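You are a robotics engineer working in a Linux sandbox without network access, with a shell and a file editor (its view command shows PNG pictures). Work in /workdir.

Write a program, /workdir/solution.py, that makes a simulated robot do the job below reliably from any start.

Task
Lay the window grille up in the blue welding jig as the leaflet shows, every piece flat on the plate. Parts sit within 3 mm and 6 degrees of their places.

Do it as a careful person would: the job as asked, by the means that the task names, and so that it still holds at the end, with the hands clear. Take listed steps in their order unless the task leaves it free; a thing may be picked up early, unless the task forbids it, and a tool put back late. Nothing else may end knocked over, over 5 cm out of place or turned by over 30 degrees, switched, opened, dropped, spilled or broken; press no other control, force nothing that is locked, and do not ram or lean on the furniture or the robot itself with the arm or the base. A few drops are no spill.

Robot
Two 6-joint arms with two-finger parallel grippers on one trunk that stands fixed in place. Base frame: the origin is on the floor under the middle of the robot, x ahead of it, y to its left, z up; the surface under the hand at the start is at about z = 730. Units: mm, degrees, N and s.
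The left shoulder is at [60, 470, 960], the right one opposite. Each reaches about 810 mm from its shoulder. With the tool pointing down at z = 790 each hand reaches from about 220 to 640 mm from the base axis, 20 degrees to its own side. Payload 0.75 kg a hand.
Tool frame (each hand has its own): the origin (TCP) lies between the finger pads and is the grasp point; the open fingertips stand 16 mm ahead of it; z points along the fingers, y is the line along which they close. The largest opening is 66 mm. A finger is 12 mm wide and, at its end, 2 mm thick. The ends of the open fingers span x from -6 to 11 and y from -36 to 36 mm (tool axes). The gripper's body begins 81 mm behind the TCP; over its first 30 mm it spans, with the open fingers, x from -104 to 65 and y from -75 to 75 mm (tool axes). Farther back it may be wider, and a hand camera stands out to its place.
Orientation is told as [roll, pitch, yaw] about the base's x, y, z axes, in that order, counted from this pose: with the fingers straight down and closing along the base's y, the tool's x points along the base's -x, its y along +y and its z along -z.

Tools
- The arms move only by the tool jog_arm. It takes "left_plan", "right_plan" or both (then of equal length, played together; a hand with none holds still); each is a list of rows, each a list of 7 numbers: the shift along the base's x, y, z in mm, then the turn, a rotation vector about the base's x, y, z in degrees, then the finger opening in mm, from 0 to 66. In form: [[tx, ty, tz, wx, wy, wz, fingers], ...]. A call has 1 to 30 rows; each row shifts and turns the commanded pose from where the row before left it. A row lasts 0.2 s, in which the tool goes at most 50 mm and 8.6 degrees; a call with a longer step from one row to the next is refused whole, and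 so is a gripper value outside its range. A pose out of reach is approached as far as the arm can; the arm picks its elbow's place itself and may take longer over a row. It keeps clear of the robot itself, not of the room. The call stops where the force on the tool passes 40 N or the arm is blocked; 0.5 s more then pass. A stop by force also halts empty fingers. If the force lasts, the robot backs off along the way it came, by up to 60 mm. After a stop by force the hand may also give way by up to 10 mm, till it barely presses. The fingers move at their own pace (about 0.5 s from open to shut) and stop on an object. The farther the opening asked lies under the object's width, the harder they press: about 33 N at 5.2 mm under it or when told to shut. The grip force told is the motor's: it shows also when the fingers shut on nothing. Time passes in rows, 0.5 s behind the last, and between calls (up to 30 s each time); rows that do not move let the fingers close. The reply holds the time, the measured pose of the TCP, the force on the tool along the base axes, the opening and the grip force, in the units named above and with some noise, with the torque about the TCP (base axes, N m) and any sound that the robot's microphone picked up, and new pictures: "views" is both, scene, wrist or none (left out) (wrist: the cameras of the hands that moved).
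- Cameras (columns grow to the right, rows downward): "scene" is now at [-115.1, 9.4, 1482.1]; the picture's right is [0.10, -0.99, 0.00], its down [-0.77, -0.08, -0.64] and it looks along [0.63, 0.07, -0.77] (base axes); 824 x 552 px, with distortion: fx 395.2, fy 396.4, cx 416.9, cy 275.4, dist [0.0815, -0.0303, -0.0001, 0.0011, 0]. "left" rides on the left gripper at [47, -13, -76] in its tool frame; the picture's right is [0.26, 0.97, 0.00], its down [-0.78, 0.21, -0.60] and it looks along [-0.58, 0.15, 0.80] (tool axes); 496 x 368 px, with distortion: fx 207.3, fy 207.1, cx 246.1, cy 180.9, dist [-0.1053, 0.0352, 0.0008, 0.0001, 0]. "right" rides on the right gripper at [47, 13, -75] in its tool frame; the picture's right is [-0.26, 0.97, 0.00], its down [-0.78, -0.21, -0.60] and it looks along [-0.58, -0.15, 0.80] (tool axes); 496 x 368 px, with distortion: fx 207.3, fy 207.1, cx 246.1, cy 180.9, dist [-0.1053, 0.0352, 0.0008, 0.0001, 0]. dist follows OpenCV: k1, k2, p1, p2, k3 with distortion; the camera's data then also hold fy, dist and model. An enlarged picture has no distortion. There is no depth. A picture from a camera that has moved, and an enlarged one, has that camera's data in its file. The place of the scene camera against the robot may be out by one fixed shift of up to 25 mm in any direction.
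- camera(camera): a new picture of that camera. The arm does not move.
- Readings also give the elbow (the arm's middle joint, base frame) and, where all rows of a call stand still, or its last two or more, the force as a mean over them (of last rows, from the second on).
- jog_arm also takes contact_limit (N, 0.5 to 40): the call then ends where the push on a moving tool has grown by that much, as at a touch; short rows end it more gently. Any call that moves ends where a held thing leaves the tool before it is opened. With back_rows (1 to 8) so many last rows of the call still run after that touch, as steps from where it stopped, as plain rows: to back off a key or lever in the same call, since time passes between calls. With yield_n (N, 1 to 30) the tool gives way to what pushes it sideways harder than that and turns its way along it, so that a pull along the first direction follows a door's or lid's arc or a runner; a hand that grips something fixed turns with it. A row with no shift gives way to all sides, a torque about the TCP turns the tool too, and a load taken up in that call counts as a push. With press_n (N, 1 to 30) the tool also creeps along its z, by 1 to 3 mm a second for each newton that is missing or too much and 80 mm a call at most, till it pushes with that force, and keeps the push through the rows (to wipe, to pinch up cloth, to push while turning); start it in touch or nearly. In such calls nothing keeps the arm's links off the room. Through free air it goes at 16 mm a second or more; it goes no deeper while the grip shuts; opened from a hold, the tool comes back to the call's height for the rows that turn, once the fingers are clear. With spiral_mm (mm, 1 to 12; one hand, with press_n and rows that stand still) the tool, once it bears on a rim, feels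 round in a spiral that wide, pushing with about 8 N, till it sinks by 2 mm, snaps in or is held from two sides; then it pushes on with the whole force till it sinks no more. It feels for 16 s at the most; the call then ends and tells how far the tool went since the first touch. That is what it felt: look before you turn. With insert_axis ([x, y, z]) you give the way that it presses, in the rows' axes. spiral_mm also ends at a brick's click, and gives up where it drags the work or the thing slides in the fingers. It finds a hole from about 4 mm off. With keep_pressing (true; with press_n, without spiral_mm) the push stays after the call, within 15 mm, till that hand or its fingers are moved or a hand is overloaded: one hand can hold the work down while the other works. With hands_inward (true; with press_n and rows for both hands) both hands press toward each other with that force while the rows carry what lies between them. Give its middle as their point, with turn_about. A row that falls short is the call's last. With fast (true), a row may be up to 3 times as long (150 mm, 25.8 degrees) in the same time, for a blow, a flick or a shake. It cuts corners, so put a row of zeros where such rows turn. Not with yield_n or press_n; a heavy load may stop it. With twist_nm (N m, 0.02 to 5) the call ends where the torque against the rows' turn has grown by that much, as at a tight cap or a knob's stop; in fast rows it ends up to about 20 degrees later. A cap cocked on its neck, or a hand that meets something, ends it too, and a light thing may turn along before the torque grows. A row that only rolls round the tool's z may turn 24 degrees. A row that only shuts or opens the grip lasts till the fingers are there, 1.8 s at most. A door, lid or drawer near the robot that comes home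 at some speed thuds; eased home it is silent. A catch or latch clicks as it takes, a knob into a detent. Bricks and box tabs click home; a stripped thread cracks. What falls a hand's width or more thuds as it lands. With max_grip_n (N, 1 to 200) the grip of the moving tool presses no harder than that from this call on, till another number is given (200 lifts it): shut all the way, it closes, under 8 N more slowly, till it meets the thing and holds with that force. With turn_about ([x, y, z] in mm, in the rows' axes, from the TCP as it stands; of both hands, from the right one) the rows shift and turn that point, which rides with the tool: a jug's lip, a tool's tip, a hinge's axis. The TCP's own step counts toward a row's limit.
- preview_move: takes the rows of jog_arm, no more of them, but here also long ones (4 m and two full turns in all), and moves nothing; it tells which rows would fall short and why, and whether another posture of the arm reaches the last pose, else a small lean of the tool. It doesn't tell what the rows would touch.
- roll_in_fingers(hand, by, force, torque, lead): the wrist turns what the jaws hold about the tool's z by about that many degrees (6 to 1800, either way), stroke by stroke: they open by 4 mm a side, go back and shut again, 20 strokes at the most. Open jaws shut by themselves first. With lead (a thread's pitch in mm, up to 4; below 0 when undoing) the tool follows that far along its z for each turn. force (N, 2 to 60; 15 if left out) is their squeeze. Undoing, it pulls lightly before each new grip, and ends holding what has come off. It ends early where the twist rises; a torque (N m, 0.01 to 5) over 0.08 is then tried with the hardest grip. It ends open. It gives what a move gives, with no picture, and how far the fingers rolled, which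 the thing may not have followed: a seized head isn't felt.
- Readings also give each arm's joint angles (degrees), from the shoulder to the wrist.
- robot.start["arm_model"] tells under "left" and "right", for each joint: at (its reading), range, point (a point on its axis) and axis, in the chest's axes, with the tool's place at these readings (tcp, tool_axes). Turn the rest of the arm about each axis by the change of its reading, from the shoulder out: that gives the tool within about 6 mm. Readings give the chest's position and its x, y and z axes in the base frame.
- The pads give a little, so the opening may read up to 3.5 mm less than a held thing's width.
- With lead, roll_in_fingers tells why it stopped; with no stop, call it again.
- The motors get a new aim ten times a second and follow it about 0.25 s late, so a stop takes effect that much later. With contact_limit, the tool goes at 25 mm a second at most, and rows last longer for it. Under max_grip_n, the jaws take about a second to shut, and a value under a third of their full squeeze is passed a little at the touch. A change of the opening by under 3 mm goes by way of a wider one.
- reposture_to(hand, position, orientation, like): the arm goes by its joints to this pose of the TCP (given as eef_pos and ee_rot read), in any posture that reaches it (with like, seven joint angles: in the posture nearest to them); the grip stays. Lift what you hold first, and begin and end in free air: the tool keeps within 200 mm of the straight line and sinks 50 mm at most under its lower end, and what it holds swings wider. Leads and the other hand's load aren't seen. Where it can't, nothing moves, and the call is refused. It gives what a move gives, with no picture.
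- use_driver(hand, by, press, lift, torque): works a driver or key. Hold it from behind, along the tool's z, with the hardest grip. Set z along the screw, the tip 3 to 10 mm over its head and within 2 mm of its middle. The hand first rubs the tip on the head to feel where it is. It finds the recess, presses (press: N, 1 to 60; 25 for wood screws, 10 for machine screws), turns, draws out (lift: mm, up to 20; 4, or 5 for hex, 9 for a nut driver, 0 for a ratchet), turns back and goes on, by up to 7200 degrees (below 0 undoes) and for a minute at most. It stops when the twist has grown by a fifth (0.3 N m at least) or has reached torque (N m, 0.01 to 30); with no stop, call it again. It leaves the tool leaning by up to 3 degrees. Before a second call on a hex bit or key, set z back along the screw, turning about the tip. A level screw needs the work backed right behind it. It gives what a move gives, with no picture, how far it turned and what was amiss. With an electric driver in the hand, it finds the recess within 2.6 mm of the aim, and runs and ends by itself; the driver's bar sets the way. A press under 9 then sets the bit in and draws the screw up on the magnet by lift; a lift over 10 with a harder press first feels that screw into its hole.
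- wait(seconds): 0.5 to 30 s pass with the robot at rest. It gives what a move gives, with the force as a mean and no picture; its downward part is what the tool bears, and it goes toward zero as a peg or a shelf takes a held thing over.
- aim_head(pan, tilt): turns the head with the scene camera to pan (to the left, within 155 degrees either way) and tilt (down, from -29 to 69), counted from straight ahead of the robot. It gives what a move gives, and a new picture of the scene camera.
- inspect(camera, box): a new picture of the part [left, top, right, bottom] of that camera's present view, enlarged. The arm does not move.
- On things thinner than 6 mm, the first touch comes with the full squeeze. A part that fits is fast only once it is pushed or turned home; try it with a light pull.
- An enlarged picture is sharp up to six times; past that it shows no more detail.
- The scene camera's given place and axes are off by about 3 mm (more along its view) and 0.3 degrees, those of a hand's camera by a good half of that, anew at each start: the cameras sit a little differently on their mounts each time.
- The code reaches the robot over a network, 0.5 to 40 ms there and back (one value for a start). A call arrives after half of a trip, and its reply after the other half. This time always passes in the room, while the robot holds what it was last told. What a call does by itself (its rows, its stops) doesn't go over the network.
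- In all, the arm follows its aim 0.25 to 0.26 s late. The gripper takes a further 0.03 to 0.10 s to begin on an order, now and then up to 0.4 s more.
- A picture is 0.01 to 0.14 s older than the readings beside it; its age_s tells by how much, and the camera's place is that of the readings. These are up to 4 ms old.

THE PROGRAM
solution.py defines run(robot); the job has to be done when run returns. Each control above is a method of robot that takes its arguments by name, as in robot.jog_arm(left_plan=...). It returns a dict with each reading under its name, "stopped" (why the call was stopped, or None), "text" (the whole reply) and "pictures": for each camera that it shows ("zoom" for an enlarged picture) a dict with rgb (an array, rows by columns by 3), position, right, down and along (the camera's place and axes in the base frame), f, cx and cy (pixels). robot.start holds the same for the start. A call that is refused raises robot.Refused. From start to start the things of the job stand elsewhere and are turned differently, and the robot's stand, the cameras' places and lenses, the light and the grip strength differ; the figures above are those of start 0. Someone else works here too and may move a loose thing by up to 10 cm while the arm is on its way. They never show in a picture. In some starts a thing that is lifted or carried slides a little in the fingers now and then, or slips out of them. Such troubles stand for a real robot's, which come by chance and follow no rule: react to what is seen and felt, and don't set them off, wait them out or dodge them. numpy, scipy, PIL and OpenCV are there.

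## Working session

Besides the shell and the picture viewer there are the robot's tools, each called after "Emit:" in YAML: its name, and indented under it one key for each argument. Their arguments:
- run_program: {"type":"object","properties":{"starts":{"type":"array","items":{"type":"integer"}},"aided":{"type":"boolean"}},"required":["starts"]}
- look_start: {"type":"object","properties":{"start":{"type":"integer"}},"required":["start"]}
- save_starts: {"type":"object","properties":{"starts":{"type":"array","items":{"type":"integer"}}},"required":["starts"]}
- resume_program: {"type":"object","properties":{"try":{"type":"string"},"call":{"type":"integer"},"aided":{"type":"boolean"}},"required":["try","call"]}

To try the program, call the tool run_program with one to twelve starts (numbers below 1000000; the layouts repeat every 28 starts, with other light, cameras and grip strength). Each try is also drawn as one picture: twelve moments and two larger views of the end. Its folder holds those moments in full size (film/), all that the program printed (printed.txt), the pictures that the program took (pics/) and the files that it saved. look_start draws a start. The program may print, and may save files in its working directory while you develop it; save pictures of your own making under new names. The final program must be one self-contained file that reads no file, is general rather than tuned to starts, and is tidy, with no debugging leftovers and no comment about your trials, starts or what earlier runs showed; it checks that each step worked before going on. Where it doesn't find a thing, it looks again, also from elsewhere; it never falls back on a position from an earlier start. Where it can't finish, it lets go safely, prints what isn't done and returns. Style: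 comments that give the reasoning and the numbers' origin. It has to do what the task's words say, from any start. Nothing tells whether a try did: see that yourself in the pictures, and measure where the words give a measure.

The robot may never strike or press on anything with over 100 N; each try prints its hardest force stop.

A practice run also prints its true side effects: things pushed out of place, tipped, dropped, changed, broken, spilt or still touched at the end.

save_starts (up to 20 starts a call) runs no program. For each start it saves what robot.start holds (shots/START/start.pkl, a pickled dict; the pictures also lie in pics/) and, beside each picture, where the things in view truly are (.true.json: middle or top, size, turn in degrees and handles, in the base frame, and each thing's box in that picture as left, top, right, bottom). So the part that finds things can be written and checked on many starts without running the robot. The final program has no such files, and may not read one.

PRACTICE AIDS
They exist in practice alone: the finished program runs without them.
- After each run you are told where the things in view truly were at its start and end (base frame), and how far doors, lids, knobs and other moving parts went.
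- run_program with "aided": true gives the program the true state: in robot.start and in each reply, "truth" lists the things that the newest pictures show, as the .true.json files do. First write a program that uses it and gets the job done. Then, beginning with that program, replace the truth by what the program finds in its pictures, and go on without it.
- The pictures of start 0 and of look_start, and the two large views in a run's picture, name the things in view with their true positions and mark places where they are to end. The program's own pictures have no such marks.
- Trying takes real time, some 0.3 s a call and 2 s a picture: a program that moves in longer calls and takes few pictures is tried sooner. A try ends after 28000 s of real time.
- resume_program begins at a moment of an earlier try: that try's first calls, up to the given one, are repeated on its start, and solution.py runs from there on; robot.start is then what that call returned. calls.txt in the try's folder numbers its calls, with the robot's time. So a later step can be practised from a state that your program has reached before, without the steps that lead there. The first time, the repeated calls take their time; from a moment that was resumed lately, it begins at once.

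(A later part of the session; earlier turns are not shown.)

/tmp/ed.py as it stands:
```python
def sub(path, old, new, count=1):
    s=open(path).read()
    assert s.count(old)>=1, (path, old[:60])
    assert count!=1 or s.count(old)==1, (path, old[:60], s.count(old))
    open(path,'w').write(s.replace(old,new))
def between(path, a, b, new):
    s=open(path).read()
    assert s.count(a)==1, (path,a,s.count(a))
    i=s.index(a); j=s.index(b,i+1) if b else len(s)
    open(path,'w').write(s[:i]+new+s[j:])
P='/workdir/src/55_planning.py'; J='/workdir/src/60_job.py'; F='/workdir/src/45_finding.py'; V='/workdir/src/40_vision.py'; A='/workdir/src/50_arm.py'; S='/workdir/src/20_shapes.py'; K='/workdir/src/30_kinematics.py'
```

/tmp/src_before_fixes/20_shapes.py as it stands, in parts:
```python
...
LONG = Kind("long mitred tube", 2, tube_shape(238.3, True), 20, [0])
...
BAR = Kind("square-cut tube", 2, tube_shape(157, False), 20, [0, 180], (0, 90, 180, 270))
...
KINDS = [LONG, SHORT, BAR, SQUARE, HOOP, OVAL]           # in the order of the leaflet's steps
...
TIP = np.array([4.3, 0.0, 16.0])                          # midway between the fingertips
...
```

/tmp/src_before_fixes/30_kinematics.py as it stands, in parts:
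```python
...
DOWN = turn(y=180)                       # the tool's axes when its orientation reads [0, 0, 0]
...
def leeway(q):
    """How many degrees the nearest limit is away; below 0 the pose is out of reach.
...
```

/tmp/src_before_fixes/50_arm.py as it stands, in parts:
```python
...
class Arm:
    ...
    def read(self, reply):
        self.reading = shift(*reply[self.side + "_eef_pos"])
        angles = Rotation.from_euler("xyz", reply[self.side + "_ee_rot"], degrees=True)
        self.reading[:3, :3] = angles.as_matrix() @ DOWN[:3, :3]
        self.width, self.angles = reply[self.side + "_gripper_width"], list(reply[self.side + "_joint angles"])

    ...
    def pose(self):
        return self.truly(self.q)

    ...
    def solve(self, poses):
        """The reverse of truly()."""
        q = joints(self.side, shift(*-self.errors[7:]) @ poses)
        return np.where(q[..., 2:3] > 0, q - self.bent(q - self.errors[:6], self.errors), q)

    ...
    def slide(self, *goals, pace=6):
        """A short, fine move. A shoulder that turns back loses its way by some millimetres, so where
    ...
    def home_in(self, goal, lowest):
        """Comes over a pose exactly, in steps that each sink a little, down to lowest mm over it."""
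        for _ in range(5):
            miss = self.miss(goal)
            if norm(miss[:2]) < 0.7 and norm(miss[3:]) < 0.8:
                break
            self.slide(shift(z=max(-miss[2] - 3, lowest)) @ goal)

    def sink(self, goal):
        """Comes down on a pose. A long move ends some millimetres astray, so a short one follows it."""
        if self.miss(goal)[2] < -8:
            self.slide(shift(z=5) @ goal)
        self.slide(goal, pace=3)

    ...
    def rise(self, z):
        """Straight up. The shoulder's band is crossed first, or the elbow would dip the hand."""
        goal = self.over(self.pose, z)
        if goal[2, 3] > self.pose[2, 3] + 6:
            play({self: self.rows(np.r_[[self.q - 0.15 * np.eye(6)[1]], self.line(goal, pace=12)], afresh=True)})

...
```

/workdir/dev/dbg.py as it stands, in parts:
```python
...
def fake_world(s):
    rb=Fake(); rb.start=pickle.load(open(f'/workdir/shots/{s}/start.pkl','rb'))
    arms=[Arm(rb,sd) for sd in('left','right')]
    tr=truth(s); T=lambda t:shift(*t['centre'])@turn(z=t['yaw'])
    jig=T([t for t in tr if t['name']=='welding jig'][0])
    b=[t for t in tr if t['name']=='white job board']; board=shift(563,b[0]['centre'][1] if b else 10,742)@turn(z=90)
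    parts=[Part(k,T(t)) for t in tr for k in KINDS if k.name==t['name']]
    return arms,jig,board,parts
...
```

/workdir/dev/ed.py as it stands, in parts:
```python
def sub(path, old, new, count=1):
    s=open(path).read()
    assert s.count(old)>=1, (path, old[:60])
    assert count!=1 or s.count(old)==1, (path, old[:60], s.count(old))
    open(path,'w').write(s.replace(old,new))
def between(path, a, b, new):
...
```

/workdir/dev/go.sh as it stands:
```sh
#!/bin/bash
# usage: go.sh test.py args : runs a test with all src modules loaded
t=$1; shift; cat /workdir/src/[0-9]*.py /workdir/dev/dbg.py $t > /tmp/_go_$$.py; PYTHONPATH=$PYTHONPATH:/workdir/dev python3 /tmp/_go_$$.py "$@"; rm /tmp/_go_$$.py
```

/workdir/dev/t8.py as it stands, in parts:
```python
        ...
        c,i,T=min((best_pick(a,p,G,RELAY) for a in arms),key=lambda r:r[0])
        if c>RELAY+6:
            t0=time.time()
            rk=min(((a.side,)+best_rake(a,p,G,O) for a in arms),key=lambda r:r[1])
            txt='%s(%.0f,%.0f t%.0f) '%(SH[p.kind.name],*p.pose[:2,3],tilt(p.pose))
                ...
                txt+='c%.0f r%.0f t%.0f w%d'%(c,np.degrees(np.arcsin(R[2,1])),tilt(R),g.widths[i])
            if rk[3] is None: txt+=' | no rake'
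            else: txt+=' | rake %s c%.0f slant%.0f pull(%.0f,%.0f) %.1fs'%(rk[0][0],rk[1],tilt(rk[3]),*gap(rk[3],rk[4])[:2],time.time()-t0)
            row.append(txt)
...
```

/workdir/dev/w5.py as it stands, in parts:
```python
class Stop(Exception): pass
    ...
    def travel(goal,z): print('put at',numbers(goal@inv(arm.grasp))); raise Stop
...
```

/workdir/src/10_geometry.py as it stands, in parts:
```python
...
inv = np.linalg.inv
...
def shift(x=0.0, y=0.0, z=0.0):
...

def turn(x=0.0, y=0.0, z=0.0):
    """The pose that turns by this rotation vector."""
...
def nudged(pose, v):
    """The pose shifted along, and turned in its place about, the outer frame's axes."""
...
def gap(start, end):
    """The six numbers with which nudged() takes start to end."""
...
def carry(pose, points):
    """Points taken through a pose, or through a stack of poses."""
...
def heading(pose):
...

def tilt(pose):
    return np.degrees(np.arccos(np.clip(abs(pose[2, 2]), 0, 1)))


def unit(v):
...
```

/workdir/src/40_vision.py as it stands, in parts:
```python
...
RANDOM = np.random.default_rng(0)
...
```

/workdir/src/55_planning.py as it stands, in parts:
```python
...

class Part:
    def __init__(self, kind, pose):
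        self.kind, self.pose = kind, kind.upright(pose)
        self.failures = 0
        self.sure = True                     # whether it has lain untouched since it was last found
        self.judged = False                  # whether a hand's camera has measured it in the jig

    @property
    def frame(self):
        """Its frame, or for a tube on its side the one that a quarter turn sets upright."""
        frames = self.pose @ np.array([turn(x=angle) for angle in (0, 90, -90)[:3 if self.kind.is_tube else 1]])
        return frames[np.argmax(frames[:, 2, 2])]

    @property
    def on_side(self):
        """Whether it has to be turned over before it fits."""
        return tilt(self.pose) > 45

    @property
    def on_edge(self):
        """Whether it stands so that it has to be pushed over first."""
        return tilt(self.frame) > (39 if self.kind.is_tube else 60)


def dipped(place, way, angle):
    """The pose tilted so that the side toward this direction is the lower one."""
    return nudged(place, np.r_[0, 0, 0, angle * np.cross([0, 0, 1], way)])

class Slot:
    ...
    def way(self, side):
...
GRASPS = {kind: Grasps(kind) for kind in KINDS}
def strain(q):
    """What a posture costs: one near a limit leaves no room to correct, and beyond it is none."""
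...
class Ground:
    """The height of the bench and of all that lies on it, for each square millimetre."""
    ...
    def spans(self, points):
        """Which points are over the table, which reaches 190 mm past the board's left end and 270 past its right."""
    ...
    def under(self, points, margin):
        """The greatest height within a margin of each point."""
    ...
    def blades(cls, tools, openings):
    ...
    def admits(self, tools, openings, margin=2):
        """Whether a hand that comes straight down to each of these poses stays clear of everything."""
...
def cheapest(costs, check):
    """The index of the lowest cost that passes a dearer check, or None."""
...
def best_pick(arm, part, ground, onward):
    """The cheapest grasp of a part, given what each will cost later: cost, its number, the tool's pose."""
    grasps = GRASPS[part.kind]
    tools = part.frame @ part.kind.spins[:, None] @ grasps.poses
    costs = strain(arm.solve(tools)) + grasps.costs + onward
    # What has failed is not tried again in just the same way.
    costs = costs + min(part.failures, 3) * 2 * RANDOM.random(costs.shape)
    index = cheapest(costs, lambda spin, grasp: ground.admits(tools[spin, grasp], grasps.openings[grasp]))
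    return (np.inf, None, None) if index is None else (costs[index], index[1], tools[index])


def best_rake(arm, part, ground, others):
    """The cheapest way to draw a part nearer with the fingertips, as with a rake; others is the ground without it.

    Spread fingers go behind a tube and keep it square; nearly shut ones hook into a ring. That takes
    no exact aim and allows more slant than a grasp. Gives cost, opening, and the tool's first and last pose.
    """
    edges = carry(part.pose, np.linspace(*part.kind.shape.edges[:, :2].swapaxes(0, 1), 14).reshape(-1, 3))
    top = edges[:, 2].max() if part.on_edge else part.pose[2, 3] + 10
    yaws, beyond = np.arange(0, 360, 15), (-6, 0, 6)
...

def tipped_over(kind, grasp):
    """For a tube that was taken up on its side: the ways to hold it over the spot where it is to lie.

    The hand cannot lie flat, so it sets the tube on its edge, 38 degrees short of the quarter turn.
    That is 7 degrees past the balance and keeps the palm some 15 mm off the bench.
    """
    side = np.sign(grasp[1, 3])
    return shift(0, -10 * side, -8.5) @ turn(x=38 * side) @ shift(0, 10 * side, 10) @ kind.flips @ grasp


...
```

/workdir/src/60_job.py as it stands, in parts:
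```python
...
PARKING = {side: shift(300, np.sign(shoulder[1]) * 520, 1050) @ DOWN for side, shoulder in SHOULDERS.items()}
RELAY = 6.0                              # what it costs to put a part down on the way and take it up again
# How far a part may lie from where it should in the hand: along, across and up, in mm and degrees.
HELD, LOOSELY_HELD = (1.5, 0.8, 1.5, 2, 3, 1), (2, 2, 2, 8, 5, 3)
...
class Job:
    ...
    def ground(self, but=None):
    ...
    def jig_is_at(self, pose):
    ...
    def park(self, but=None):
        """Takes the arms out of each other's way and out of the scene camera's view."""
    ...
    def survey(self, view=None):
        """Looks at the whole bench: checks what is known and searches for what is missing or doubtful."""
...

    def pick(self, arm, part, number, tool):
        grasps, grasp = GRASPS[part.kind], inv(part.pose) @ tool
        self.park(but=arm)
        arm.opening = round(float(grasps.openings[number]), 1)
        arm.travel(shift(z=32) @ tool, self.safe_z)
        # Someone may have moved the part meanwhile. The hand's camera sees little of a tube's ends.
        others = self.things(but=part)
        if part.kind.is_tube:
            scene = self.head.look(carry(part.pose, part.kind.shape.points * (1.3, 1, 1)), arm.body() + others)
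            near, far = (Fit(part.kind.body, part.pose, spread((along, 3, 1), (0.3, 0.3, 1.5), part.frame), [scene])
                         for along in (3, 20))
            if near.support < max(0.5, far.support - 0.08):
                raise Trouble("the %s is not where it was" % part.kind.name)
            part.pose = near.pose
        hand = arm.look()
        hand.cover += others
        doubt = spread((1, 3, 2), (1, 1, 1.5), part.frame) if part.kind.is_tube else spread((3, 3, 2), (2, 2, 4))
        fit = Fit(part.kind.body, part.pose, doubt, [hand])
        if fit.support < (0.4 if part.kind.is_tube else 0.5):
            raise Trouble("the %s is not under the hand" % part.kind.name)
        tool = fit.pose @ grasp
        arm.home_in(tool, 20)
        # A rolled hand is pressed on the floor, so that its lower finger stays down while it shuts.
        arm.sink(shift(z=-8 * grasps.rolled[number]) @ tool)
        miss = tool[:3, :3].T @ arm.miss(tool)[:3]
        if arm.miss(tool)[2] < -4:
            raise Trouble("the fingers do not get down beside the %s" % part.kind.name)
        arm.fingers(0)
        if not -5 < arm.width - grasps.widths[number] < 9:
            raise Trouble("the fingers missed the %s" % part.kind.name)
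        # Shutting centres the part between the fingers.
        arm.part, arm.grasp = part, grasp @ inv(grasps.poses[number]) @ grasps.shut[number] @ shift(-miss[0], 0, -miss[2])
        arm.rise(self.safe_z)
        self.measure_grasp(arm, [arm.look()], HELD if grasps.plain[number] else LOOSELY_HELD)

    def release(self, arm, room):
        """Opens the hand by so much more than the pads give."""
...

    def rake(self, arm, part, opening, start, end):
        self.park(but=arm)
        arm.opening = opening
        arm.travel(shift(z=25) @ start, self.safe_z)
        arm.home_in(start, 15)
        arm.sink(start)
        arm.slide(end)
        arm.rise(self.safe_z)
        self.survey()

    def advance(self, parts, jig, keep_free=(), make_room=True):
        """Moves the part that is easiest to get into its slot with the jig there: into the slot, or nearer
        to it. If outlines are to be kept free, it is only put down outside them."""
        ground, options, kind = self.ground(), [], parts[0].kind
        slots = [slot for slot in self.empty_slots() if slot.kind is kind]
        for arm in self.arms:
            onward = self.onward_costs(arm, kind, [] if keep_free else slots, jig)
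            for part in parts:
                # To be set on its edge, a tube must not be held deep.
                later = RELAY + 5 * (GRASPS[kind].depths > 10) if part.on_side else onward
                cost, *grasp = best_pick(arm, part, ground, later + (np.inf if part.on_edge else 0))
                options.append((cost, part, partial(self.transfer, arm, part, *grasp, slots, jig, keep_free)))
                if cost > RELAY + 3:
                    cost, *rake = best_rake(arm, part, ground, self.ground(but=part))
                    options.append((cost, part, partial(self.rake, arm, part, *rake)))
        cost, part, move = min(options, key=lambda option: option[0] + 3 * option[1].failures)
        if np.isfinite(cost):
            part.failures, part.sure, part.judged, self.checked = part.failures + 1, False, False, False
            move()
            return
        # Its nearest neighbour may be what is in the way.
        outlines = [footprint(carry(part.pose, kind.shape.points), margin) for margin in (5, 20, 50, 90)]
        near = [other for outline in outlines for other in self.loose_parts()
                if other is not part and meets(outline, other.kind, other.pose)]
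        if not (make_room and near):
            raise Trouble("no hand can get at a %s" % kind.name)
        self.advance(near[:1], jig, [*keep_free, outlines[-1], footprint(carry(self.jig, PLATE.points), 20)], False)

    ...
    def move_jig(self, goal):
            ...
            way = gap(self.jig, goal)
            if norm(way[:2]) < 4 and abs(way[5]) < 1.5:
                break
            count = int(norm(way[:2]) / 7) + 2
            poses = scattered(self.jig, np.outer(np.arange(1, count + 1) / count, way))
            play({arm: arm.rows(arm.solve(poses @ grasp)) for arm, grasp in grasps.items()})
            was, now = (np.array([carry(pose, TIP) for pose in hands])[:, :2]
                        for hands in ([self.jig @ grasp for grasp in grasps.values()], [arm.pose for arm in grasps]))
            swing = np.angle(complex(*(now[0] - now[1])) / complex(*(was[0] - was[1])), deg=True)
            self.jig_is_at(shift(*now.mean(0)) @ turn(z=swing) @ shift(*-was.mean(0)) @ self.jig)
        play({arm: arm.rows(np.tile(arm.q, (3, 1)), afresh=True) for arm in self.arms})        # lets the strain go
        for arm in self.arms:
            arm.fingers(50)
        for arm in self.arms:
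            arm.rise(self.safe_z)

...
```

View /tmp/top.png

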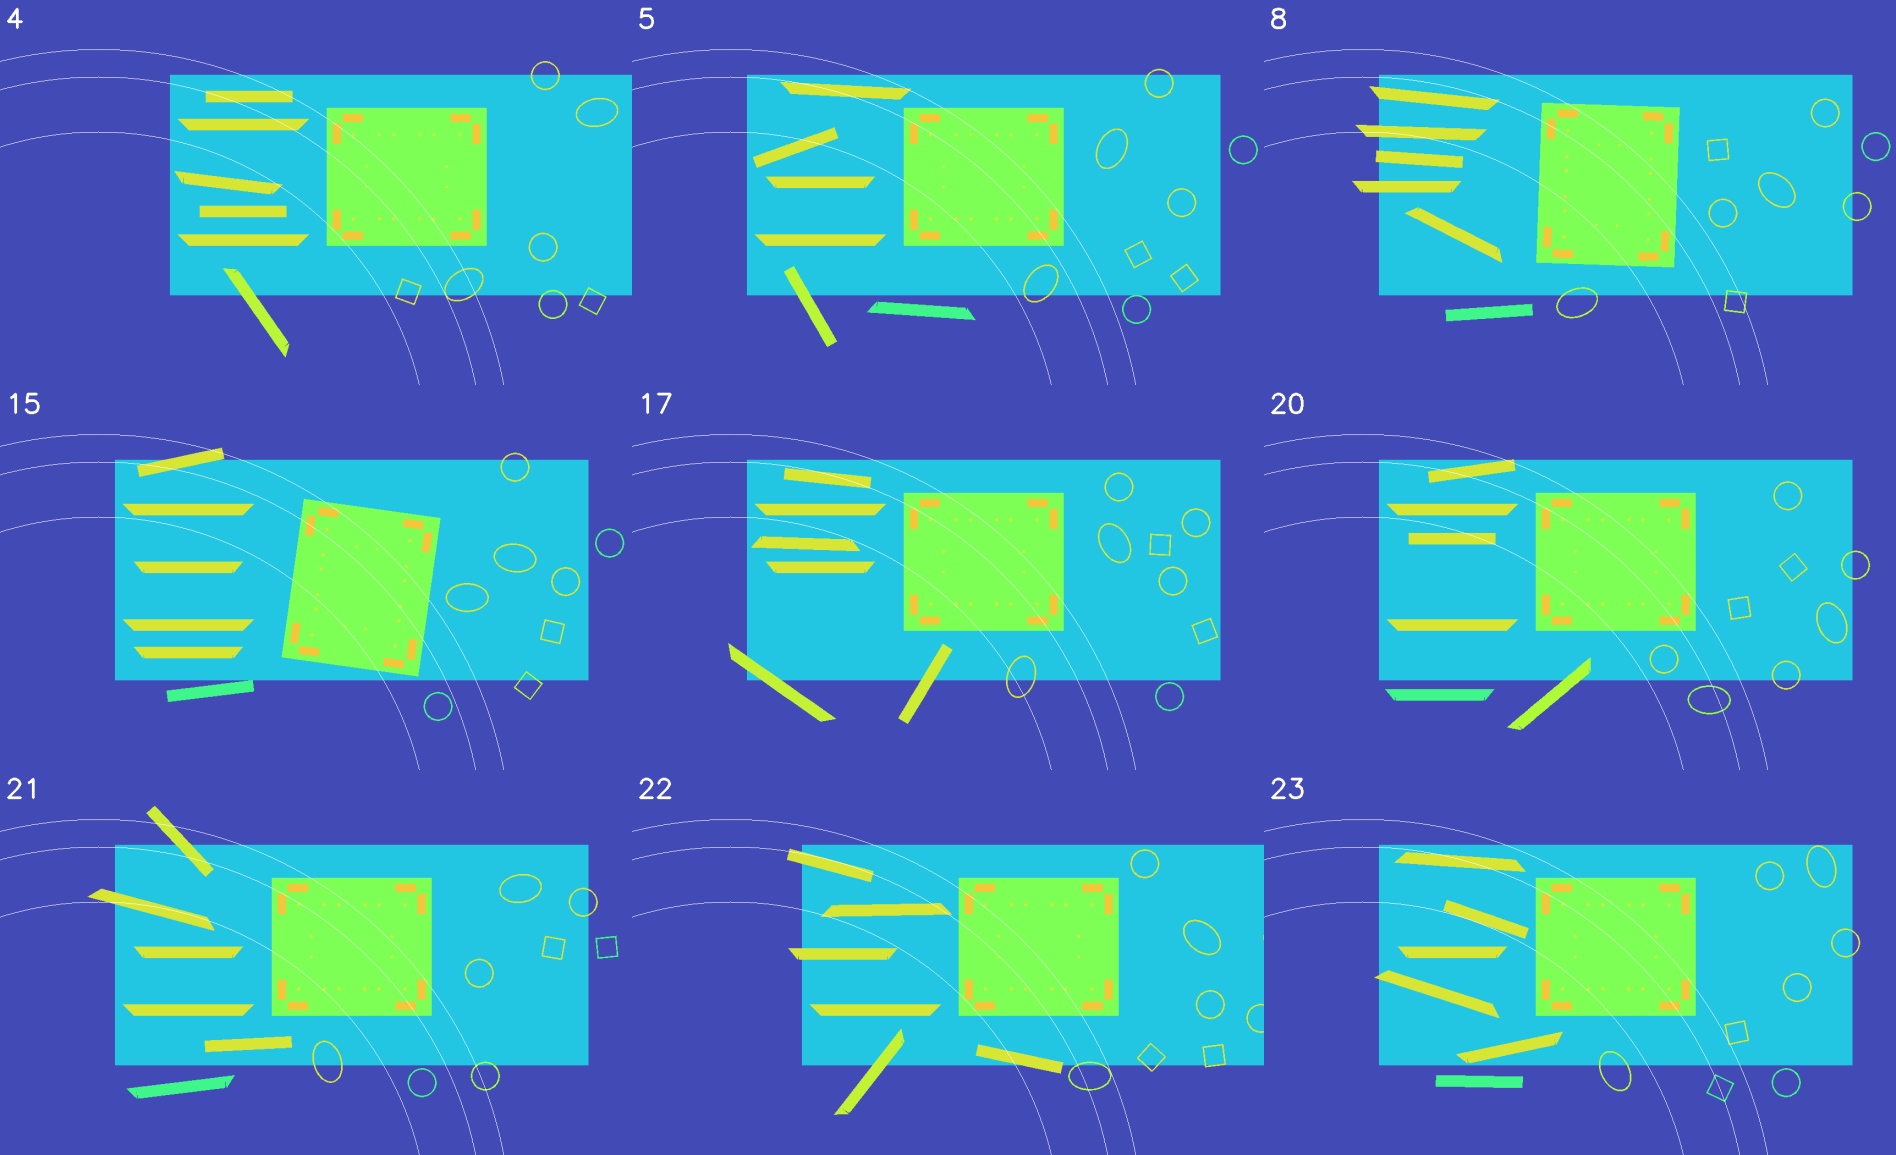

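```bash
cd /workdir; grep -n -B2 -A12 "FINGER_SECTIONS =" src/20_shapes.py; grep -n -B3 -A4 "^PALM" src/20_shapes.py; grep -n "^TIP" src/*.py
cat > dev/t10.py <<'EOF'
for s,kind in ((15,BAR),(17,BAR),(5,LONG),(8,LONG),(4,BAR),(21,BAR)):
    arms,jig,board,parts=fake_world(s); arm=arms[0]
    jig=shift(425,0,754)@turn(z=90*round(heading(jig)/90))
    p=max((o for o in parts if o.kind is kind),key=lambda o:o.pose[0,3])
    rest=[o for o in parts if KINDS.index(o.kind)>=KINDS.index(p.kind)]
    G=Ground(jig,board,rest); O=Ground(jig,board,[o for o in rest if o is not p])
    yaw=heading(p.frame@turn(z=90)); yaw=(yaw+90)%180-90
    print(s,p.pose[:3,3],'yaw',yaw)
    for slant in (30,35,40,45,50,55):
      out=''
      for d in (0,40,80):
        for x in range(12,50,2):
            T=shift(*p.pose[:2,3],p.pose[2,3]+10)@turn(z=yaw)@shift(x,d,-7)@turn(y=-slant)@DOWN@shift(*-TIP)
            b=G.blades(T[None],66); okb=(b[...,2]>G.under(b,4)+1).all()
            if okb: break
        q=arm.solve(T); out+=' | d%d x%d bulk%d lee%5.1f q%s'%(d,x,G.admits(T[None],66,4)[0],leeway(q),np.round(q[1:5]).astype(int))
      print('  ',slant,out)
EOF
dev/go.sh dev/t10.py
```

```text
133-# One finger in the tool's frame, with y counted outward from its gripping face: a pointed blade
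134-# on a thick root. Each row is a section: its z, then its span in x and in y.
135:FINGER_SECTIONS = [(16, -0.7, 9.3, 0, 1.4), (-15, -11.3, 15.5, 2.9, 15), (-38, -18, 19, 5, 20),
136-                   (-48, -19, 29, 6, 24.5), (-81, -21, 21, 7, 25)]
137-FINGER_SOLIDS = {side: [np.concatenate([corners((x0, x1), (side * y0, side * y1), [z]) for z, x0, x1, y0, y1 in rows])
138-                        for rows in (FINGER_SECTIONS[:2], FINGER_SECTIONS[1:3], FINGER_SECTIONS[2:])]
139-                 for side in (-1, 1)}
140-FINGERS = {side: Shape(solids) for side, solids in FINGER_SOLIDS.items()}
141-BLADES = {side: Shape(solids[:1], creases=False) for side, solids in FINGER_SOLIDS.items()}
142-TIP = np.array([4.3, 0.0, 16.0])                          # midway between the fingertips
143-# The rest of the hand: the fingers' rail, the bracket at -x, the camera at +x and the wrist.
144-PALM = Shape([corners((-32, 32), (-75, 75), (-115, -81)), corners((-104, 0), (-28, 28), (-150, -81)),
145-              corners((32, 65), (-26, 26), (-100, -68)), corners((-38, 38), (-38, 38), (-235, -115))])
146-LINK = box_shape((-30, 330), (-38, 38), (-38, 38))
147-
141-BLADES = {side: Shape(solids[:1], creases=False) for side, solids in FINGER_SOLIDS.items()}
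142-TIP = np.array([4.3, 0.0, 16.0])                          # midway between the fingertips
143-# The rest of the hand: the fingers' rail, the bracket at -x, the camera at +x and the wrist.
144:PALM = Shape([corners((-32, 32), (-75, 75), (-115, -81)), corners((-104, 0), (-28, 28), (-150, -81)),
145-              corners((32, 65), (-26, 26), (-100, -68)), corners((-38, 38), (-38, 38), (-235, -115))])
146-LINK = box_shape((-30, 330), (-38, 38), (-38, 38))
147-
148-
src/20_shapes.py:142:TIP = np.array([4.3, 0.0, 16.0])                          # midway between the fingertips
15 [ 759.00  321.00  752.00] yaw 12.0
   30  | d0 x26 bulk1 lee-16.0 q[ 91   0  15  62] | d40 x26 bulk1 lee-16.0 q[ 91   0  13  61] | d80 x26 bulk1 lee-16.0 q[ 91   0  11  61]
   35  | d0 x30 bulk1 lee-16.0 q[ 92   0  18  57] | d40 x30 bulk1 lee-16.0 q[ 92   0  16  56] | d80 x30 bulk1 lee -5.0 q[ 85  14  16  48]
   40  | d0 x30 bulk1 lee-16.0 q[ 93   0  22  52] | d40 x30 bulk1 lee -7.7 q[ 88  11  22  46] | d80 x30 bulk1 lee  0.8 q[ 80  28  23  36]
   45  | d0 x36 bulk1 lee-16.0 q[ 95   0  27  47] | d40 x34 bulk1 lee -3.5 q[ 84  22  31  36] | d80 x34 bulk1 lee  2.5 q[ 78  34  32  29]
   50  | d0 x36 bulk1 lee-11.8 q[ 92   7  35  40] | d40 x36 bulk1 lee -1.2 q[ 82  29  43  29] | d80 x36 bulk1 lee  3.7 q[ 77  39  47  23]
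   55  | d0 x42 bulk1 lee-10.0 q[ 90  14  47  33] | d40 x42 bulk1 lee -1.5 q[ 82  32  57  25] | d80 x42 bulk1 lee  3.1 q[ 77  41  66  20]
17 [ 730.00  294.00  752.00] yaw -6.0
   30  | d0 x26 bulk1 lee-16.0 q[ 91   0   6  59] | d40 x26 bulk1 lee-16.0 q[ 91   0   4  59] | d80 x26 bulk1 lee-16.0 q[ 92   0   1  59]
   35  | d0 x30 bulk1 lee -7.7 q[ 88   9   8  49] | d40 x30 bulk1 lee -3.1 q[ 84  18   5  44] | d80 x30 bulk1 lee -1.5 q[ 82  21   2  42]
   40  | d0 x30 bulk1 lee -0.0 q[ 81  26  12  34] | d40 x30 bulk1 lee  2.1 q[ 78  31   8  31] | d80 x30 bulk1 lee  3.2 q[ 77  33   3  30]
   45  | d0 x34 bulk1 lee  2.0 q[ 79  33  18  25] | d40 x36 bulk1 lee  3.2 q[ 77  36  12  23] | d80 x36 bulk1 lee  4.1 q[ 76  37   5  21]
   50  | d0 x36 bulk1 lee  3.4 q[ 77  39  30  17] | d40 x36 bulk1 lee  1.5 q[ 76  42  22  14] | d80 x36 bulk1 lee -0.3 q[ 75  44  10  12]
   55  | d0 x42 bulk1 lee -0.8 q[ 78  41  52  11] | d40 x42 bulk1 lee -4.6 q[ 76  44  48   7] | d80 x42 bulk1 lee -7.5 q[ 75  46  28   4]
5 [ 734.00  261.00  752.00] yaw -3.0
   30  | d0 x26 bulk1 lee-16.0 q[ 91   0   9  60] | d40 x26 bulk1 lee-16.0 q[ 91   0   7  59] | d80 x26 bulk1 lee-16.0 q[ 91   0   5  59]
   35  | d0 x30 bulk1 lee-16.0 q[ 92   0  11  54] | d40 x30 bulk1 lee-16.0 q[ 92   0   9  54] | d80 x30 bulk1 lee -5.2 q[ 86  14   7  46]
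   40  | d0 x30 bulk1 lee-10.3 q[ 91   6  15  46] | d40 x30 bulk1 lee -2.2 q[ 83  22  14  37] | d80 x30 bulk1 lee  1.0 q[ 79  29  11  33]
   45  | d0 x36 bulk1 lee -5.2 q[ 86  18  21  34] | d40 x34 bulk1 lee  0.2 q[ 80  29  20  28] | d80 x34 bulk1 lee  2.8 q[ 78  35  17  24]
   50  | d0 x36 bulk0 lee -1.5 q[ 82  29  33  24] | d40 x36 bulk0 lee  1.9 q[ 79  36  33  19] | d80 x36 bulk1 lee  3.4 q[ 76  40  28  15]
   55  | d0 x42 bulk0 lee -1.7 q[ 82  31  49  19] | d40 x42 bulk0 lee  1.5 q[ 79  38  52  14] | d80 x42 bulk1 lee -2.1 q[ 77  42  53  10]
8 [ 720.00  340.00  752.00] yaw -6.000000000000014
   30  | d0 x26 bulk1 lee -0.3 q[ 81  22   4  48] | d40 x26 bulk1 lee  1.0 q[ 80  24   1  46] | d80 x26 bulk1 lee  1.0 q[80 24 -1 46]
   35  | d0 x30 bulk1 lee  3.5 q[ 77  31   6  37] | d40 x30 bulk1 lee  4.4 q[ 76  33   2  36] | d80 x30 bulk1 lee  4.4 q[76 33 -2 36]
   40  | d0 x30 bulk1 lee  6.7 q[ 74  40   9  26] | d40 x30 bulk1 lee  7.4 q[ 73  42   3  25] | d80 x30 bulk1 lee  7.4 q[73 42 -3 25]
   45  | d0 x36 bulk1 lee  6.4 q[ 73  44  14  18] | d40 x36 bulk1 lee  5.1 q[ 73  45   5  17] | d80 x36 bulk1 lee  5.1 q[73 45 -5 17]
   50  | d0 x36 bulk0 lee -2.1 q[ 72  49  29  10] | d40 x36 bulk0 lee -4.1 q[ 71  51  12   8] | d80 x36 bulk0 lee -4.1 q[ 71  51 -12   8]
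   55  | d0 x42 bulk0 lee -6.6 q[ 73  51  78   5] | d40 x42 bulk0 lee-10.2 q[ 72  52  80   2] | d80 x42 bulk0 lee-10.3 q[ 72  52 -80   2]
4 [ 724.00  196.00  752.00] yaw 0.0
   30  | d0 x26 bulk1 lee-16.0 q[ 91   0  14  62] | d40 x26 bulk1 lee-16.0 q[ 91   0  12  61] | d80 x26 bulk1 lee-16.0 q[ 91   0  10  60]
   35  | d0 x30 bulk1 lee-16.0 q[ 92   0  17  57] | d40 x30 bulk1 lee-16.0 q[ 92   0  15  56] | d80 x30 bulk1 lee-16.0 q[ 92   0  13  55]
   40  | d0 x30 bulk1 lee-16.0 q[ 93   0  21  52] | d40 x30 bulk1 lee-16.0 q[ 93   0  19  50] | d80 x30 bulk1 lee -1.1 q[ 82  24  20  38]
   45  | d0 x34 bulk1 lee-16.0 q[ 95   0  26  47] | d40 x34 bulk1 lee -5.2 q[ 86  18  28  37] | d80 x34 bulk1 lee  1.0 q[ 79  31  29  29]
   50  | d0 x36 bulk1 lee-16.0 q[ 96   0  31  42] | d40 x36 bulk1 lee -2.4 q[ 83  27  40  29] | d80 x36 bulk1 lee  2.4 q[ 78  37  43  22]
   55  | d0 x42 bulk1 lee-11.5 q[ 92  11  43  33] | d40 x42 bulk1 lee -2.6 q[ 83  29  54  24] | d80 x42 bulk1 lee  1.9 q[ 79  39  61  19]
21 [ 770.00  322.00  751.00] yaw -47.0
   30  | d0 x26 bulk1 lee-16.0 q[ 91   0 -20  66] | d40 x26 bulk1 lee-16.0 q[ 91   0 -21  67] | d80 x26 bulk1 lee-16.0 q[ 91   0 -22  68]
   35  | d0 x30 bulk1 lee-16.0 q[ 92   0 -25  62] | d40 x30 bulk1 lee-16.0 q[ 92   0 -26  63] | d80 x30 bulk1 lee-16.0 q[ 92   0 -27  64]
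   40  | d0 x32 bulk1 lee-16.0 q[ 93   0 -30  58] | d40 x32 bulk1 lee-16.0 q[ 93   0 -31  59] | d80 x30 bulk1 lee-16.0 q[ 93   0 -32  61]
   45  | d0 x36 bulk1 lee-16.0 q[ 95   0 -35  54] | d40 x36 bulk1 lee-16.0 q[ 94   0 -36  56] | d80 x36 bulk1 lee-16.0 q[ 94   0 -37  57]
   50  | d0 x36 bulk1 lee-16.0 q[ 96   0 -41  51] | d40 x36 bulk1 lee-16.0 q[ 96   0 -42  53] | d80 x36 bulk1 lee-16.0 q[ 95   0 -43  54]
   55  | d0 x42 bulk1 lee-16.7 q[ 97   0 -48  48] | d40 x42 bulk1 lee-16.4 q[ 97   0 -49  50] | d80 x42 bulk1 lee-16.1 q[ 97   0 -50  52]
```

```bash
cd /workdir; PYTHONPATH=dev python3 - <<'EOF'
from ed import *
between(P,'def best_rake(','def tipped_over(','''def hooks(arm, part, ground):
    """The cheapest ways to get the shut fingertips into a ring or behind a tube: each with its cost, its
    offset along the part, the level direction back to the hand, and the tool's pose."""
    kind, found = part.kind, []
    table = list(itertools.product(range(-6, 46, 4), range(0, 56, 5), (11, 7)))
    hands = np.array([shift(beyond, 0, 10 - depth) @ turn(y=-slant) @ DOWN @ shift(*-TIP) for beyond, slant, depth in table])
    extras = np.array([beyond / 40 + (slant / 45) ** 2 + 2 * (depth < 10) for beyond, slant, depth in table])
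    offsets = np.outer((-1, 1), np.arange(30, kind.shape.radius - 15, 20)).ravel() if kind.is_tube else [0]
    across = unit(part.frame[:2, 1 if kind.is_tube else 2])
    for offset, yaw in itertools.product(offsets, range(0, 360, 15)):
        site = shift(*carry(part.pose, (offset, 0, 0))) @ turn(z=yaw)
        # At more than 45 degrees to a flat side the fingertips would slide along it.
        if abs(site[:2, 0] @ across) > 0.7 or not (kind.is_tube or part.on_edge):
            tools = site @ hands
            costs = strain(arm.solve(tools)) + extras + part.whim(len(tools))
            best = cheapest(costs, lambda i: ground.admits(tools[i], HOOK, 4))
            found += [] if best is None else [(costs[best], offset, -site[:3, 0], tools[best])]
    return sorted(found, key=lambda hook: hook[0])[:10]


def best_rake(arm, part, ground, others, onward):
    """The cheapest way to draw a part nearer, as with a rake; others is the ground without it.

    That takes no exact aim and allows more slant than a grasp. Gives the cost, with that of the grasp
    that is to follow, and the tool's first and last pose.
    """
    edges = carry(part.pose, np.linspace(*part.kind.shape.edges[:, :2].swapaxes(0, 1), 14).reshape(-1, 3))
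    passable, best = np.maximum(others.under(edges, 4), part.pose[2, 3] - 5), (np.inf, None, None)
    for cost, offset, back, start in hooks(arm, part, ground):
        for length in range(15, 151, 15):
            move = shift(*length * back)
            end = move @ start
            if offset:
                # A tube swings round its farther end.
                pivot, site = carry(part.pose, [(-np.sign(offset) * part.kind.shape.radius, 0, 0), (offset, 0, 0)])
                move = shift(*pivot) @ turn(z=swing(site - pivot, site + length * back - pivot)) @ shift(*-pivot)
            swept = carry(move, edges)
            if not (np.all(others.under(swept, 4) <= passable) and np.all(others.spans(swept) & (swept[:, 0] > 260))
                    and leeway(arm.solve(end)) > 0 and others.admits(end[None], HOOK)):
                break
            if length % 30 == 0:
                drawn = Part(part.kind, shift(*(move @ part.pose)[:3, 3]) @ turn(z=heading(move @ part.frame)))
                # Where no grasp follows, a long pull at least makes the next rake easier.
                total = RAKE + cost + min(best_pick(arm, drawn, others, onward)[0] + length / 100, 30 - length / 30)
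                best = min(best, (total, start, end), key=lambda rake: rake[0])
    return best


''')
sub(P,'''    costs = strain(arm.solve(tools)) + grasps.costs + onward
    # What has failed is not tried again in just the same way.
    costs = costs + min(part.failures, 3) * 2 * RANDOM.random(costs.shape)
''','''    costs = strain(arm.solve(tools)) + grasps.costs + onward + part.whim(tools.shape[:2])
''')
sub(P,'''        return tilt(self.frame) > (39 if self.kind.is_tube else 60)
''','''        return tilt(self.frame) > (39 if self.kind.is_tube else 60)

    def whim(self, shape):
        """Random costs, so that what has failed is not tried again in just the same way."""
        return min(self.failures, 3) * 2 * RANDOM.random(shape)
''')
sub(P,'''class Part:
''','''# Choices are made by cost. An easy grasp costs about 1 and one at the edge of the reach about 5.
RELAY = 6.0                              # to put a part down on the way and take it up again
RAKE = 3.0                               # to draw a part nearer first
HOOK = 4.0                               # the opening of fingers that rake


class Part:
''')
sub(J,'''RELAY = 6.0                              # what it costs to put a part down on the way and take it up again
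''','')
sub('/workdir/src/10_geometry.py','''def tilt(pose):''','''def swing(was, now):
    """The angle, seen from above, from one direction to another."""
    return np.angle(complex(*now[:2]) / complex(*was[:2]), deg=True)


def tilt(pose):''')
sub(J,'''            swing = np.angle(complex(*(now[0] - now[1])) / complex(*(was[0] - was[1])), deg=True)
            self.jig_is_at(shift(*now.mean(0)) @ turn(z=swing) @ shift(*-was.mean(0)) @ self.jig)
''','''            angle = swing(was[0] - was[1], now[0] - now[1])
            self.jig_is_at(shift(*now.mean(0)) @ turn(z=angle) @ shift(*-was.mean(0)) @ self.jig)
''')
sub(J,'''    def rake(self, arm, part, opening, start, end):
        self.park(but=arm)
        arm.opening = opening
''','''    def rake(self, arm, start, end):
        self.park(but=arm)
        arm.opening = HOOK
''')
sub(J,'''                if cost > RELAY + 3:
                    cost, *rake = best_rake(arm, part, ground, self.ground(but=part))
                    options.append((cost, part, partial(self.rake, arm, part, *rake)))
''','''                if cost > RELAY + RAKE:
                    cost, *rake = best_rake(arm, part, ground, self.ground(but=part), later)
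                    options.append((cost, part, partial(self.rake, arm, *rake)))
''')
s=open('dev/t8.py').read()
s=s.replace("best_rake(a,p,G,O)","best_rake(a,p,G,O,RELAY)").replace("rk[3] is None","rk[2] is None").replace("tilt(rk[3]),*gap(rk[3],rk[4])[:2]","tilt(rk[2]),*gap(rk[2],rk[3])[:2]").replace("row=[]\n","row=[]; jig=shift(425,0,754)@turn(z=90*round(heading(jig)/90))\n")
open('dev/t8.py','w').write(s)
EOF
grep -n "radius" src/20_shapes.py; time dev/go.sh dev/t8.py
```

```text
17:        self.radius = norm(self.points, axis=1).max()
34:        near = np.flatnonzero(norm(np.cross(points, rays), axis=1) < self.radius + 2)
85:def pin_shape(radius, height):
86:    rings = [(1, 0), (1, height - radius), (0.8, height - 0.4 * radius), (0.35, height - 0.06 * radius)]
87:    return Shape([np.concatenate([np.c_[ellipse(radius * k, radius * k, 10), np.full(10, z)]
0 LONG(713,346 t0) c16 r-20 t21 w20 | rake l c34 slant35 pull(-29,8) 0.3s
   SQUARE(381,8 t0) NONE | no rake
   OVAL(320,-95 t0) c14 r0 t10 w2 | no rake
1 LONG(697,283 t0) c14 r-15 t29 w20 | rake l c12 slant25 pull(-60,0) 0.4s
   OVAL(324,-55 t0) NONE | no rake
2 LONG(673,307 t0) c13 r-10 t18 w20 | rake l c11 slant25 pull(-60,0) 0.4s
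   BAR(729,253 t0) c21 r-20 t32 w20 | rake l c16 slant45 pull(-120,0) 0.3s
   OVAL(323,33 t0) NONE | no rake
3 LONG(673,357 t0) c12 r-10 t14 w20 | rake l c13 slant20 pull(-30,0) 0.3s
   HOOP(350,-92 t0) NONE | no rake
   OVAL(389,29 t0) NONE | no rake
4 LONG(673,207 t0) c14 r-20 t25 w20 | rake l c12 slant30 pull(-60,0) 0.4s
   BAR(724,196 t0) NONE | no rake
   SQUARE(369,-93 t0) NONE | no rake
5 LONG(734,261 t0) NONE | rake l c27 slant45 pull(-29,8) 0.2s
   OVAL(384,-94 t0) NONE | no rake
6 LONG(735,322 t0) c14 r0 t45 w20 | rake l c14 slant30 pull(-26,-15) 0.3s
   SHORT(345,146 t0) c14 r0 t5 w20 | rake l c10 slant0 pull(-42,42) 0.3s
7 LONG(771,306 t0) c14 r0 t45 w20 | rake l c17 slant40 pull(-30,52) 0.3s
   SHORT(408,-14 t0) NONE | no rake
   HOOP(331,-51 t0) NONE | no rake
8 LONG(720,340 t0) NONE | rake l c20 slant40 pull(-29,8) 0.3s
   OVAL(349,80 t0) NONE | no rake
9 HOOP(381,86 t0) NONE | no rake
   HOOP(384,-118 t0) NONE | no rake
   OVAL(327,-23 t0) NONE | no rake
10 LONG(727,323 t0) c15 r-20 t32 w20 | rake l c12 slant35 pull(-87,-23) 0.5s
   LONG(347,236 t0) c14 r20 t21 w20 | no rake
   OVAL(405,-72 t0) NONE | no rake
11 LONG(728,370 t0) c23 r-20 t22 w20 | rake l c19 slant40 pull(-29,8) 0.3s
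   SQUARE(394,-22 t0) NONE | no rake
12 LONG(699,401 t0) c14 r-15 t15 w20 | rake l c12 slant30 pull(-60,0) 0.4s
   HOOP(330,46 t0) NONE | no rake
   SQUARE(414,-52 t0) NONE | no rake
   OVAL(758,-292 t0) c17 r0 t50 w2 | rake r c16 slant50 pull(-78,-45) 0.2s
13 LONG(673,257 t0) c13 r-15 t21 w20 | rake l c18 slant25 pull(-30,0) 0.3s
   HOOP(371,44 t0) NONE | no rake
   OVAL(372,-67 t0) NONE | no rake
14 LONG(716,354 t0) c15 r20 t25 w20 | no rake
   SQUARE(372,23 t0) NONE | no rake
   SQUARE(738,-305 t0) c12 r0 t55 w38 | rake r c16 slant40 pull(-87,23) 0.1s
15 LONG(673,307 t0) c13 r-10 t18 w20 | rake l c11 slant25 pull(-60,0) 0.5s
   BAR(759,321 t0) NONE | no rake
16 BAR(735,248 t0) c22 r-20 t32 w20 | rake l c17 slant50 pull(-90,0) 0.2s
   HOOP(403,-19 t0) NONE | no rake
17 LONG(673,307 t0) c13 r-10 t18 w20 | rake l c12 slant25 pull(-30,0) 0.3s
   BAR(730,294 t0) NONE | rake l c17 slant50 pull(-60,0) 0.4s
   BAR(356,116 t0) c17 r0 t25 w20 | no rake
   OVAL(369,-58 t0) NONE | no rake
18 LONG(714,373 t0) c14 r-20 t25 w20 | rake l c17 slant30 pull(-30,0) 0.3s
   SQUARE(354,-115 t0) NONE | no rake
19 LONG(680,324 t0) c12 r-10 t22 w20 | rake l c11 slant20 pull(-30,0) 0.3s
   LONG(353,5 t0) NONE | no rake
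   OVAL(768,-326 t0) NONE | rake r c18 slant50 pull(-60,0) 0.2s
20 LONG(673,307 t0) c13 r-10 t18 w20 | rake l c14 slant20 pull(-29,8) 0.3s
   BAR(743,272 t0) NONE | rake l c26 slant50 pull(-30,0) 0.2s
   HOOP(401,-78 t0) NONE | no rake
21 BAR(770,322 t0) NONE | no rake
   HOOP(331,-118 t0) NONE | no rake
   OVAL(369,54 t0) NONE | no rake
22 LONG(645,187 t0) c13 r-10 t27 w20 | rake l c12 slant25 pull(-30,0) 0.3s
   BAR(726,289 t0) NONE | rake l c18 slant50 pull(-104,60) 0.4s
   BAR(374,-55 t0) NONE | no rake
23 LONG(733,292 t0) NONE | rake l c22 slant45 pull(-60,0) 0.4s
   OVAL(352,11 t0) NONE | no rake
24 LONG(699,231 t0) c15 r-20 t32 w20 | rake l c14 slant35 pull(-60,0) 0.3s
   OVAL(349,-101 t0) NONE | no rake
25 LONG(715,376 t0) c14 r15 t29 w20 | rake l c12 slant25 pull(-78,45) 0.4s
   HOOP(350,19 t0) NONE | no rake
   HOOP(402,-105 t0) NONE | no rake
   OVAL(743,-310 t0) c15 r0 t40 w2 | rake r c12 slant40 pull(-120,0) 0.5s
26 LONG(694,290 t0) c15 r-20 t21 w20 | rake l c18 slant35 pull(-58,16) 0.3s
   BAR(338,38 t0) NONE | no rake
27 LONG(673,307 t0) c13 r-10 t18 w20 | rake l c11 slant25 pull(-60,0) 0.4s
   BAR(731,371 t0) NONE | rake l c13 slant40 pull(-87,23) 0.7s
   HOOP(406,130 t0) c13 r0 t0 w2 | no rake
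   OVAL(400,-10 t0) NONE | no rake
real	0m52.387s
user	0m51.329s
sys	0m1.183s
```

```bash
cd /workdir; PYTHONPATH=dev python3 - <<'EOF'
from ed import *
sub(P,'''    offsets = np.outer((-1, 1), np.arange(30, kind.shape.radius - 15, 20)).ravel() if kind.is_tube else [0]
''','''    last = kind.shape.radius - (25 if kind.is_mitred else 10)
    offsets = np.outer((-1, 1), np.arange(30, last, 20)).ravel() if kind.is_tube else [0]
''')
sub(P,"ground.admits(tools[i], HOOK, 4))","ground.admits(tools[i], HOOK, 3))")
sub(P,'''            move = shift(*length * back)
            end = move @ start
''','''            # As it comes nearer the hand rights itself, or the wrist would run out of bend.
            move, righting = shift(*length * back), min(length / 6, tilt(start)) * np.cross(back, [0, 0, -1])
            end = move @ nudged(start @ shift(*TIP), np.r_[0, 0, 0, righting]) @ shift(*-TIP)
''')
between(J,'''    def pick(self, arm, part, number, tool):''','''        # Someone may have moved''','''    def approach(self, arm, part, tool, opening):
        """Brings a hand over a pose by a part, and gives that pose as the hand's camera corrects it."""
        grasp = inv(part.pose) @ tool
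        self.park(but=arm)
        arm.opening = round(float(opening), 1)
        arm.travel(shift(z=32) @ tool, self.safe_z)
''')
sub(J,'''        tool = fit.pose @ grasp
        arm.home_in(tool, 20)
''','''        arm.home_in(fit.pose @ grasp, 20)
        return fit.pose @ grasp

    def pick(self, arm, part, number, tool):
        grasps, grasp = GRASPS[part.kind], inv(part.pose) @ tool
        tool = self.approach(arm, part, tool, grasps.openings[number])
''')
between(J,'''    def rake(self, arm, start, end):''','''        arm.rise(self.safe_z)
        self.survey()

    def advance''','''    def rake(self, arm, part, start, end):
        """Draws a part nearer with the shut fingertips."""
        behind = self.approach(arm, part, start, HOOK)
        arm.sink(behind)
        arm.slide(behind @ inv(start) @ end)
''')
sub(J,"partial(self.rake, arm, *rake)","partial(self.rake, arm, part, *rake)")
s=open('dev/t8.py').read()
s=s.replace("        if c>RELAY+6:","        if c>RELAY+6 and p.pose[0,3]>600:").replace("tilt(rk[2]),*gap","tilt(rk[2]),tilt(rk[3]),*gap").replace("slant%.0f","slant%.0f-%.0f")
open('dev/t8.py','w').write(s)
EOF
time dev/go.sh dev/t8.py
```

```text
0 LONG(713,346 t0) c16 r-20 t21 w20 | rake l c34 slant40-45 pull(-30,8) 0.3s
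1 LONG(697,283 t0) c14 r-15 t29 w20 | rake l c12 slant25-35 pull(-63,0) 0.4s
2 LONG(673,307 t0) c13 r-10 t18 w20 | rake l c11 slant20-30 pull(-63,0) 0.4s
   BAR(729,253 t0) c21 r-20 t32 w20 | rake l c21 slant45-50 pull(-31,0) 0.2s
3 LONG(673,357 t0) c12 r-10 t14 w20 | rake l c12 slant20-25 pull(-31,0) 0.3s
4 LONG(673,207 t0) c14 r-20 t25 w20 | rake l c12 slant30-40 pull(-63,0) 0.4s
   BAR(724,196 t0) NONE | no rake
5 LONG(734,261 t0) NONE | no rake
6 LONG(735,322 t0) c14 r0 t45 w20 | rake l c14 slant30-35 pull(-27,-16) 0.4s
7 LONG(771,306 t0) c14 r0 t45 w20 | rake l c18 slant35-45 pull(-44,44) 0.3s
8 LONG(720,340 t0) NONE | rake l c20 slant40-45 pull(-30,8) 0.4s
10 LONG(727,323 t0) c15 r-20 t32 w20 | rake l c13 slant35-45 pull(-60,-16) 0.4s
11 LONG(728,370 t0) c23 r-20 t22 w20 | rake l c19 slant40-45 pull(-31,0) 0.3s
12 LONG(699,401 t0) c14 r-15 t15 w20 | rake l c12 slant30-40 pull(-61,16) 0.4s
   OVAL(758,-292 t0) c17 r0 t50 w2 | rake r c19 slant50-55 pull(-31,0) 0.1s
13 LONG(673,257 t0) c13 r-15 t21 w20 | rake l c18 slant25-30 pull(-31,0) 0.3s
14 LONG(716,354 t0) c15 r20 t25 w20 | no rake
   SQUARE(738,-305 t0) c12 r0 t55 w38 | rake r c14 slant40-50 pull(-54,-31) 0.2s
15 LONG(673,307 t0) c13 r-10 t18 w20 | rake l c11 slant20-30 pull(-63,0) 0.5s
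   BAR(759,321 t0) NONE | no rake
16 BAR(735,248 t0) c22 r-20 t32 w20 | rake l c23 slant50-55 pull(-31,0) 0.2s
17 LONG(673,307 t0) c13 r-10 t18 w20 | rake l c12 slant20-25 pull(-31,0) 0.3s
   BAR(730,294 t0) NONE | rake l c22 slant45-50 pull(-31,0) 0.2s
18 LONG(714,373 t0) c14 r-20 t25 w20 | rake l c17 slant30-35 pull(-31,0) 0.3s
19 LONG(680,324 t0) c12 r-10 t22 w20 | rake l c11 slant20-25 pull(-31,0) 0.3s
   OVAL(768,-326 t0) NONE | rake r c19 slant50-55 pull(-31,0) 0.1s
20 LONG(673,307 t0) c13 r-10 t18 w20 | rake l c14 slant25-30 pull(-30,8) 0.3s
   BAR(743,272 t0) NONE | no rake
21 BAR(770,322 t0) NONE | rake l c27 slant50-55 pull(-27,16) 0.1s
22 LONG(645,187 t0) c13 r-10 t27 w20 | rake l c12 slant25-30 pull(-30,8) 0.3s
   BAR(726,289 t0) NONE | rake l c23 slant50-55 pull(-31,0) 0.2s
23 LONG(733,292 t0) NONE | rake l c27 slant50-55 pull(-27,16) 0.2s
24 LONG(699,231 t0) c15 r-20 t32 w20 | rake l c14 slant35-45 pull(-63,0) 0.3s
25 LONG(715,376 t0) c14 r15 t29 w20 | rake l c12 slant25-40 pull(-82,47) 0.4s
   OVAL(743,-310 t0) c15 r0 t40 w2 | rake r c15 slant40-45 pull(-31,0) 0.2s
26 LONG(694,290 t0) c15 r-20 t21 w20 | rake l c18 slant35-40 pull(-30,8) 0.3s
27 LONG(673,307 t0) c13 r-10 t18 w20 | rake l c11 slant20-30 pull(-63,0) 0.4s
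   BAR(731,371 t0) NONE | rake l c14 slant40-50 pull(-60,-16) 0.3s
real	0m46.530s
user	0m45.259s
sys	0m1.449s
```

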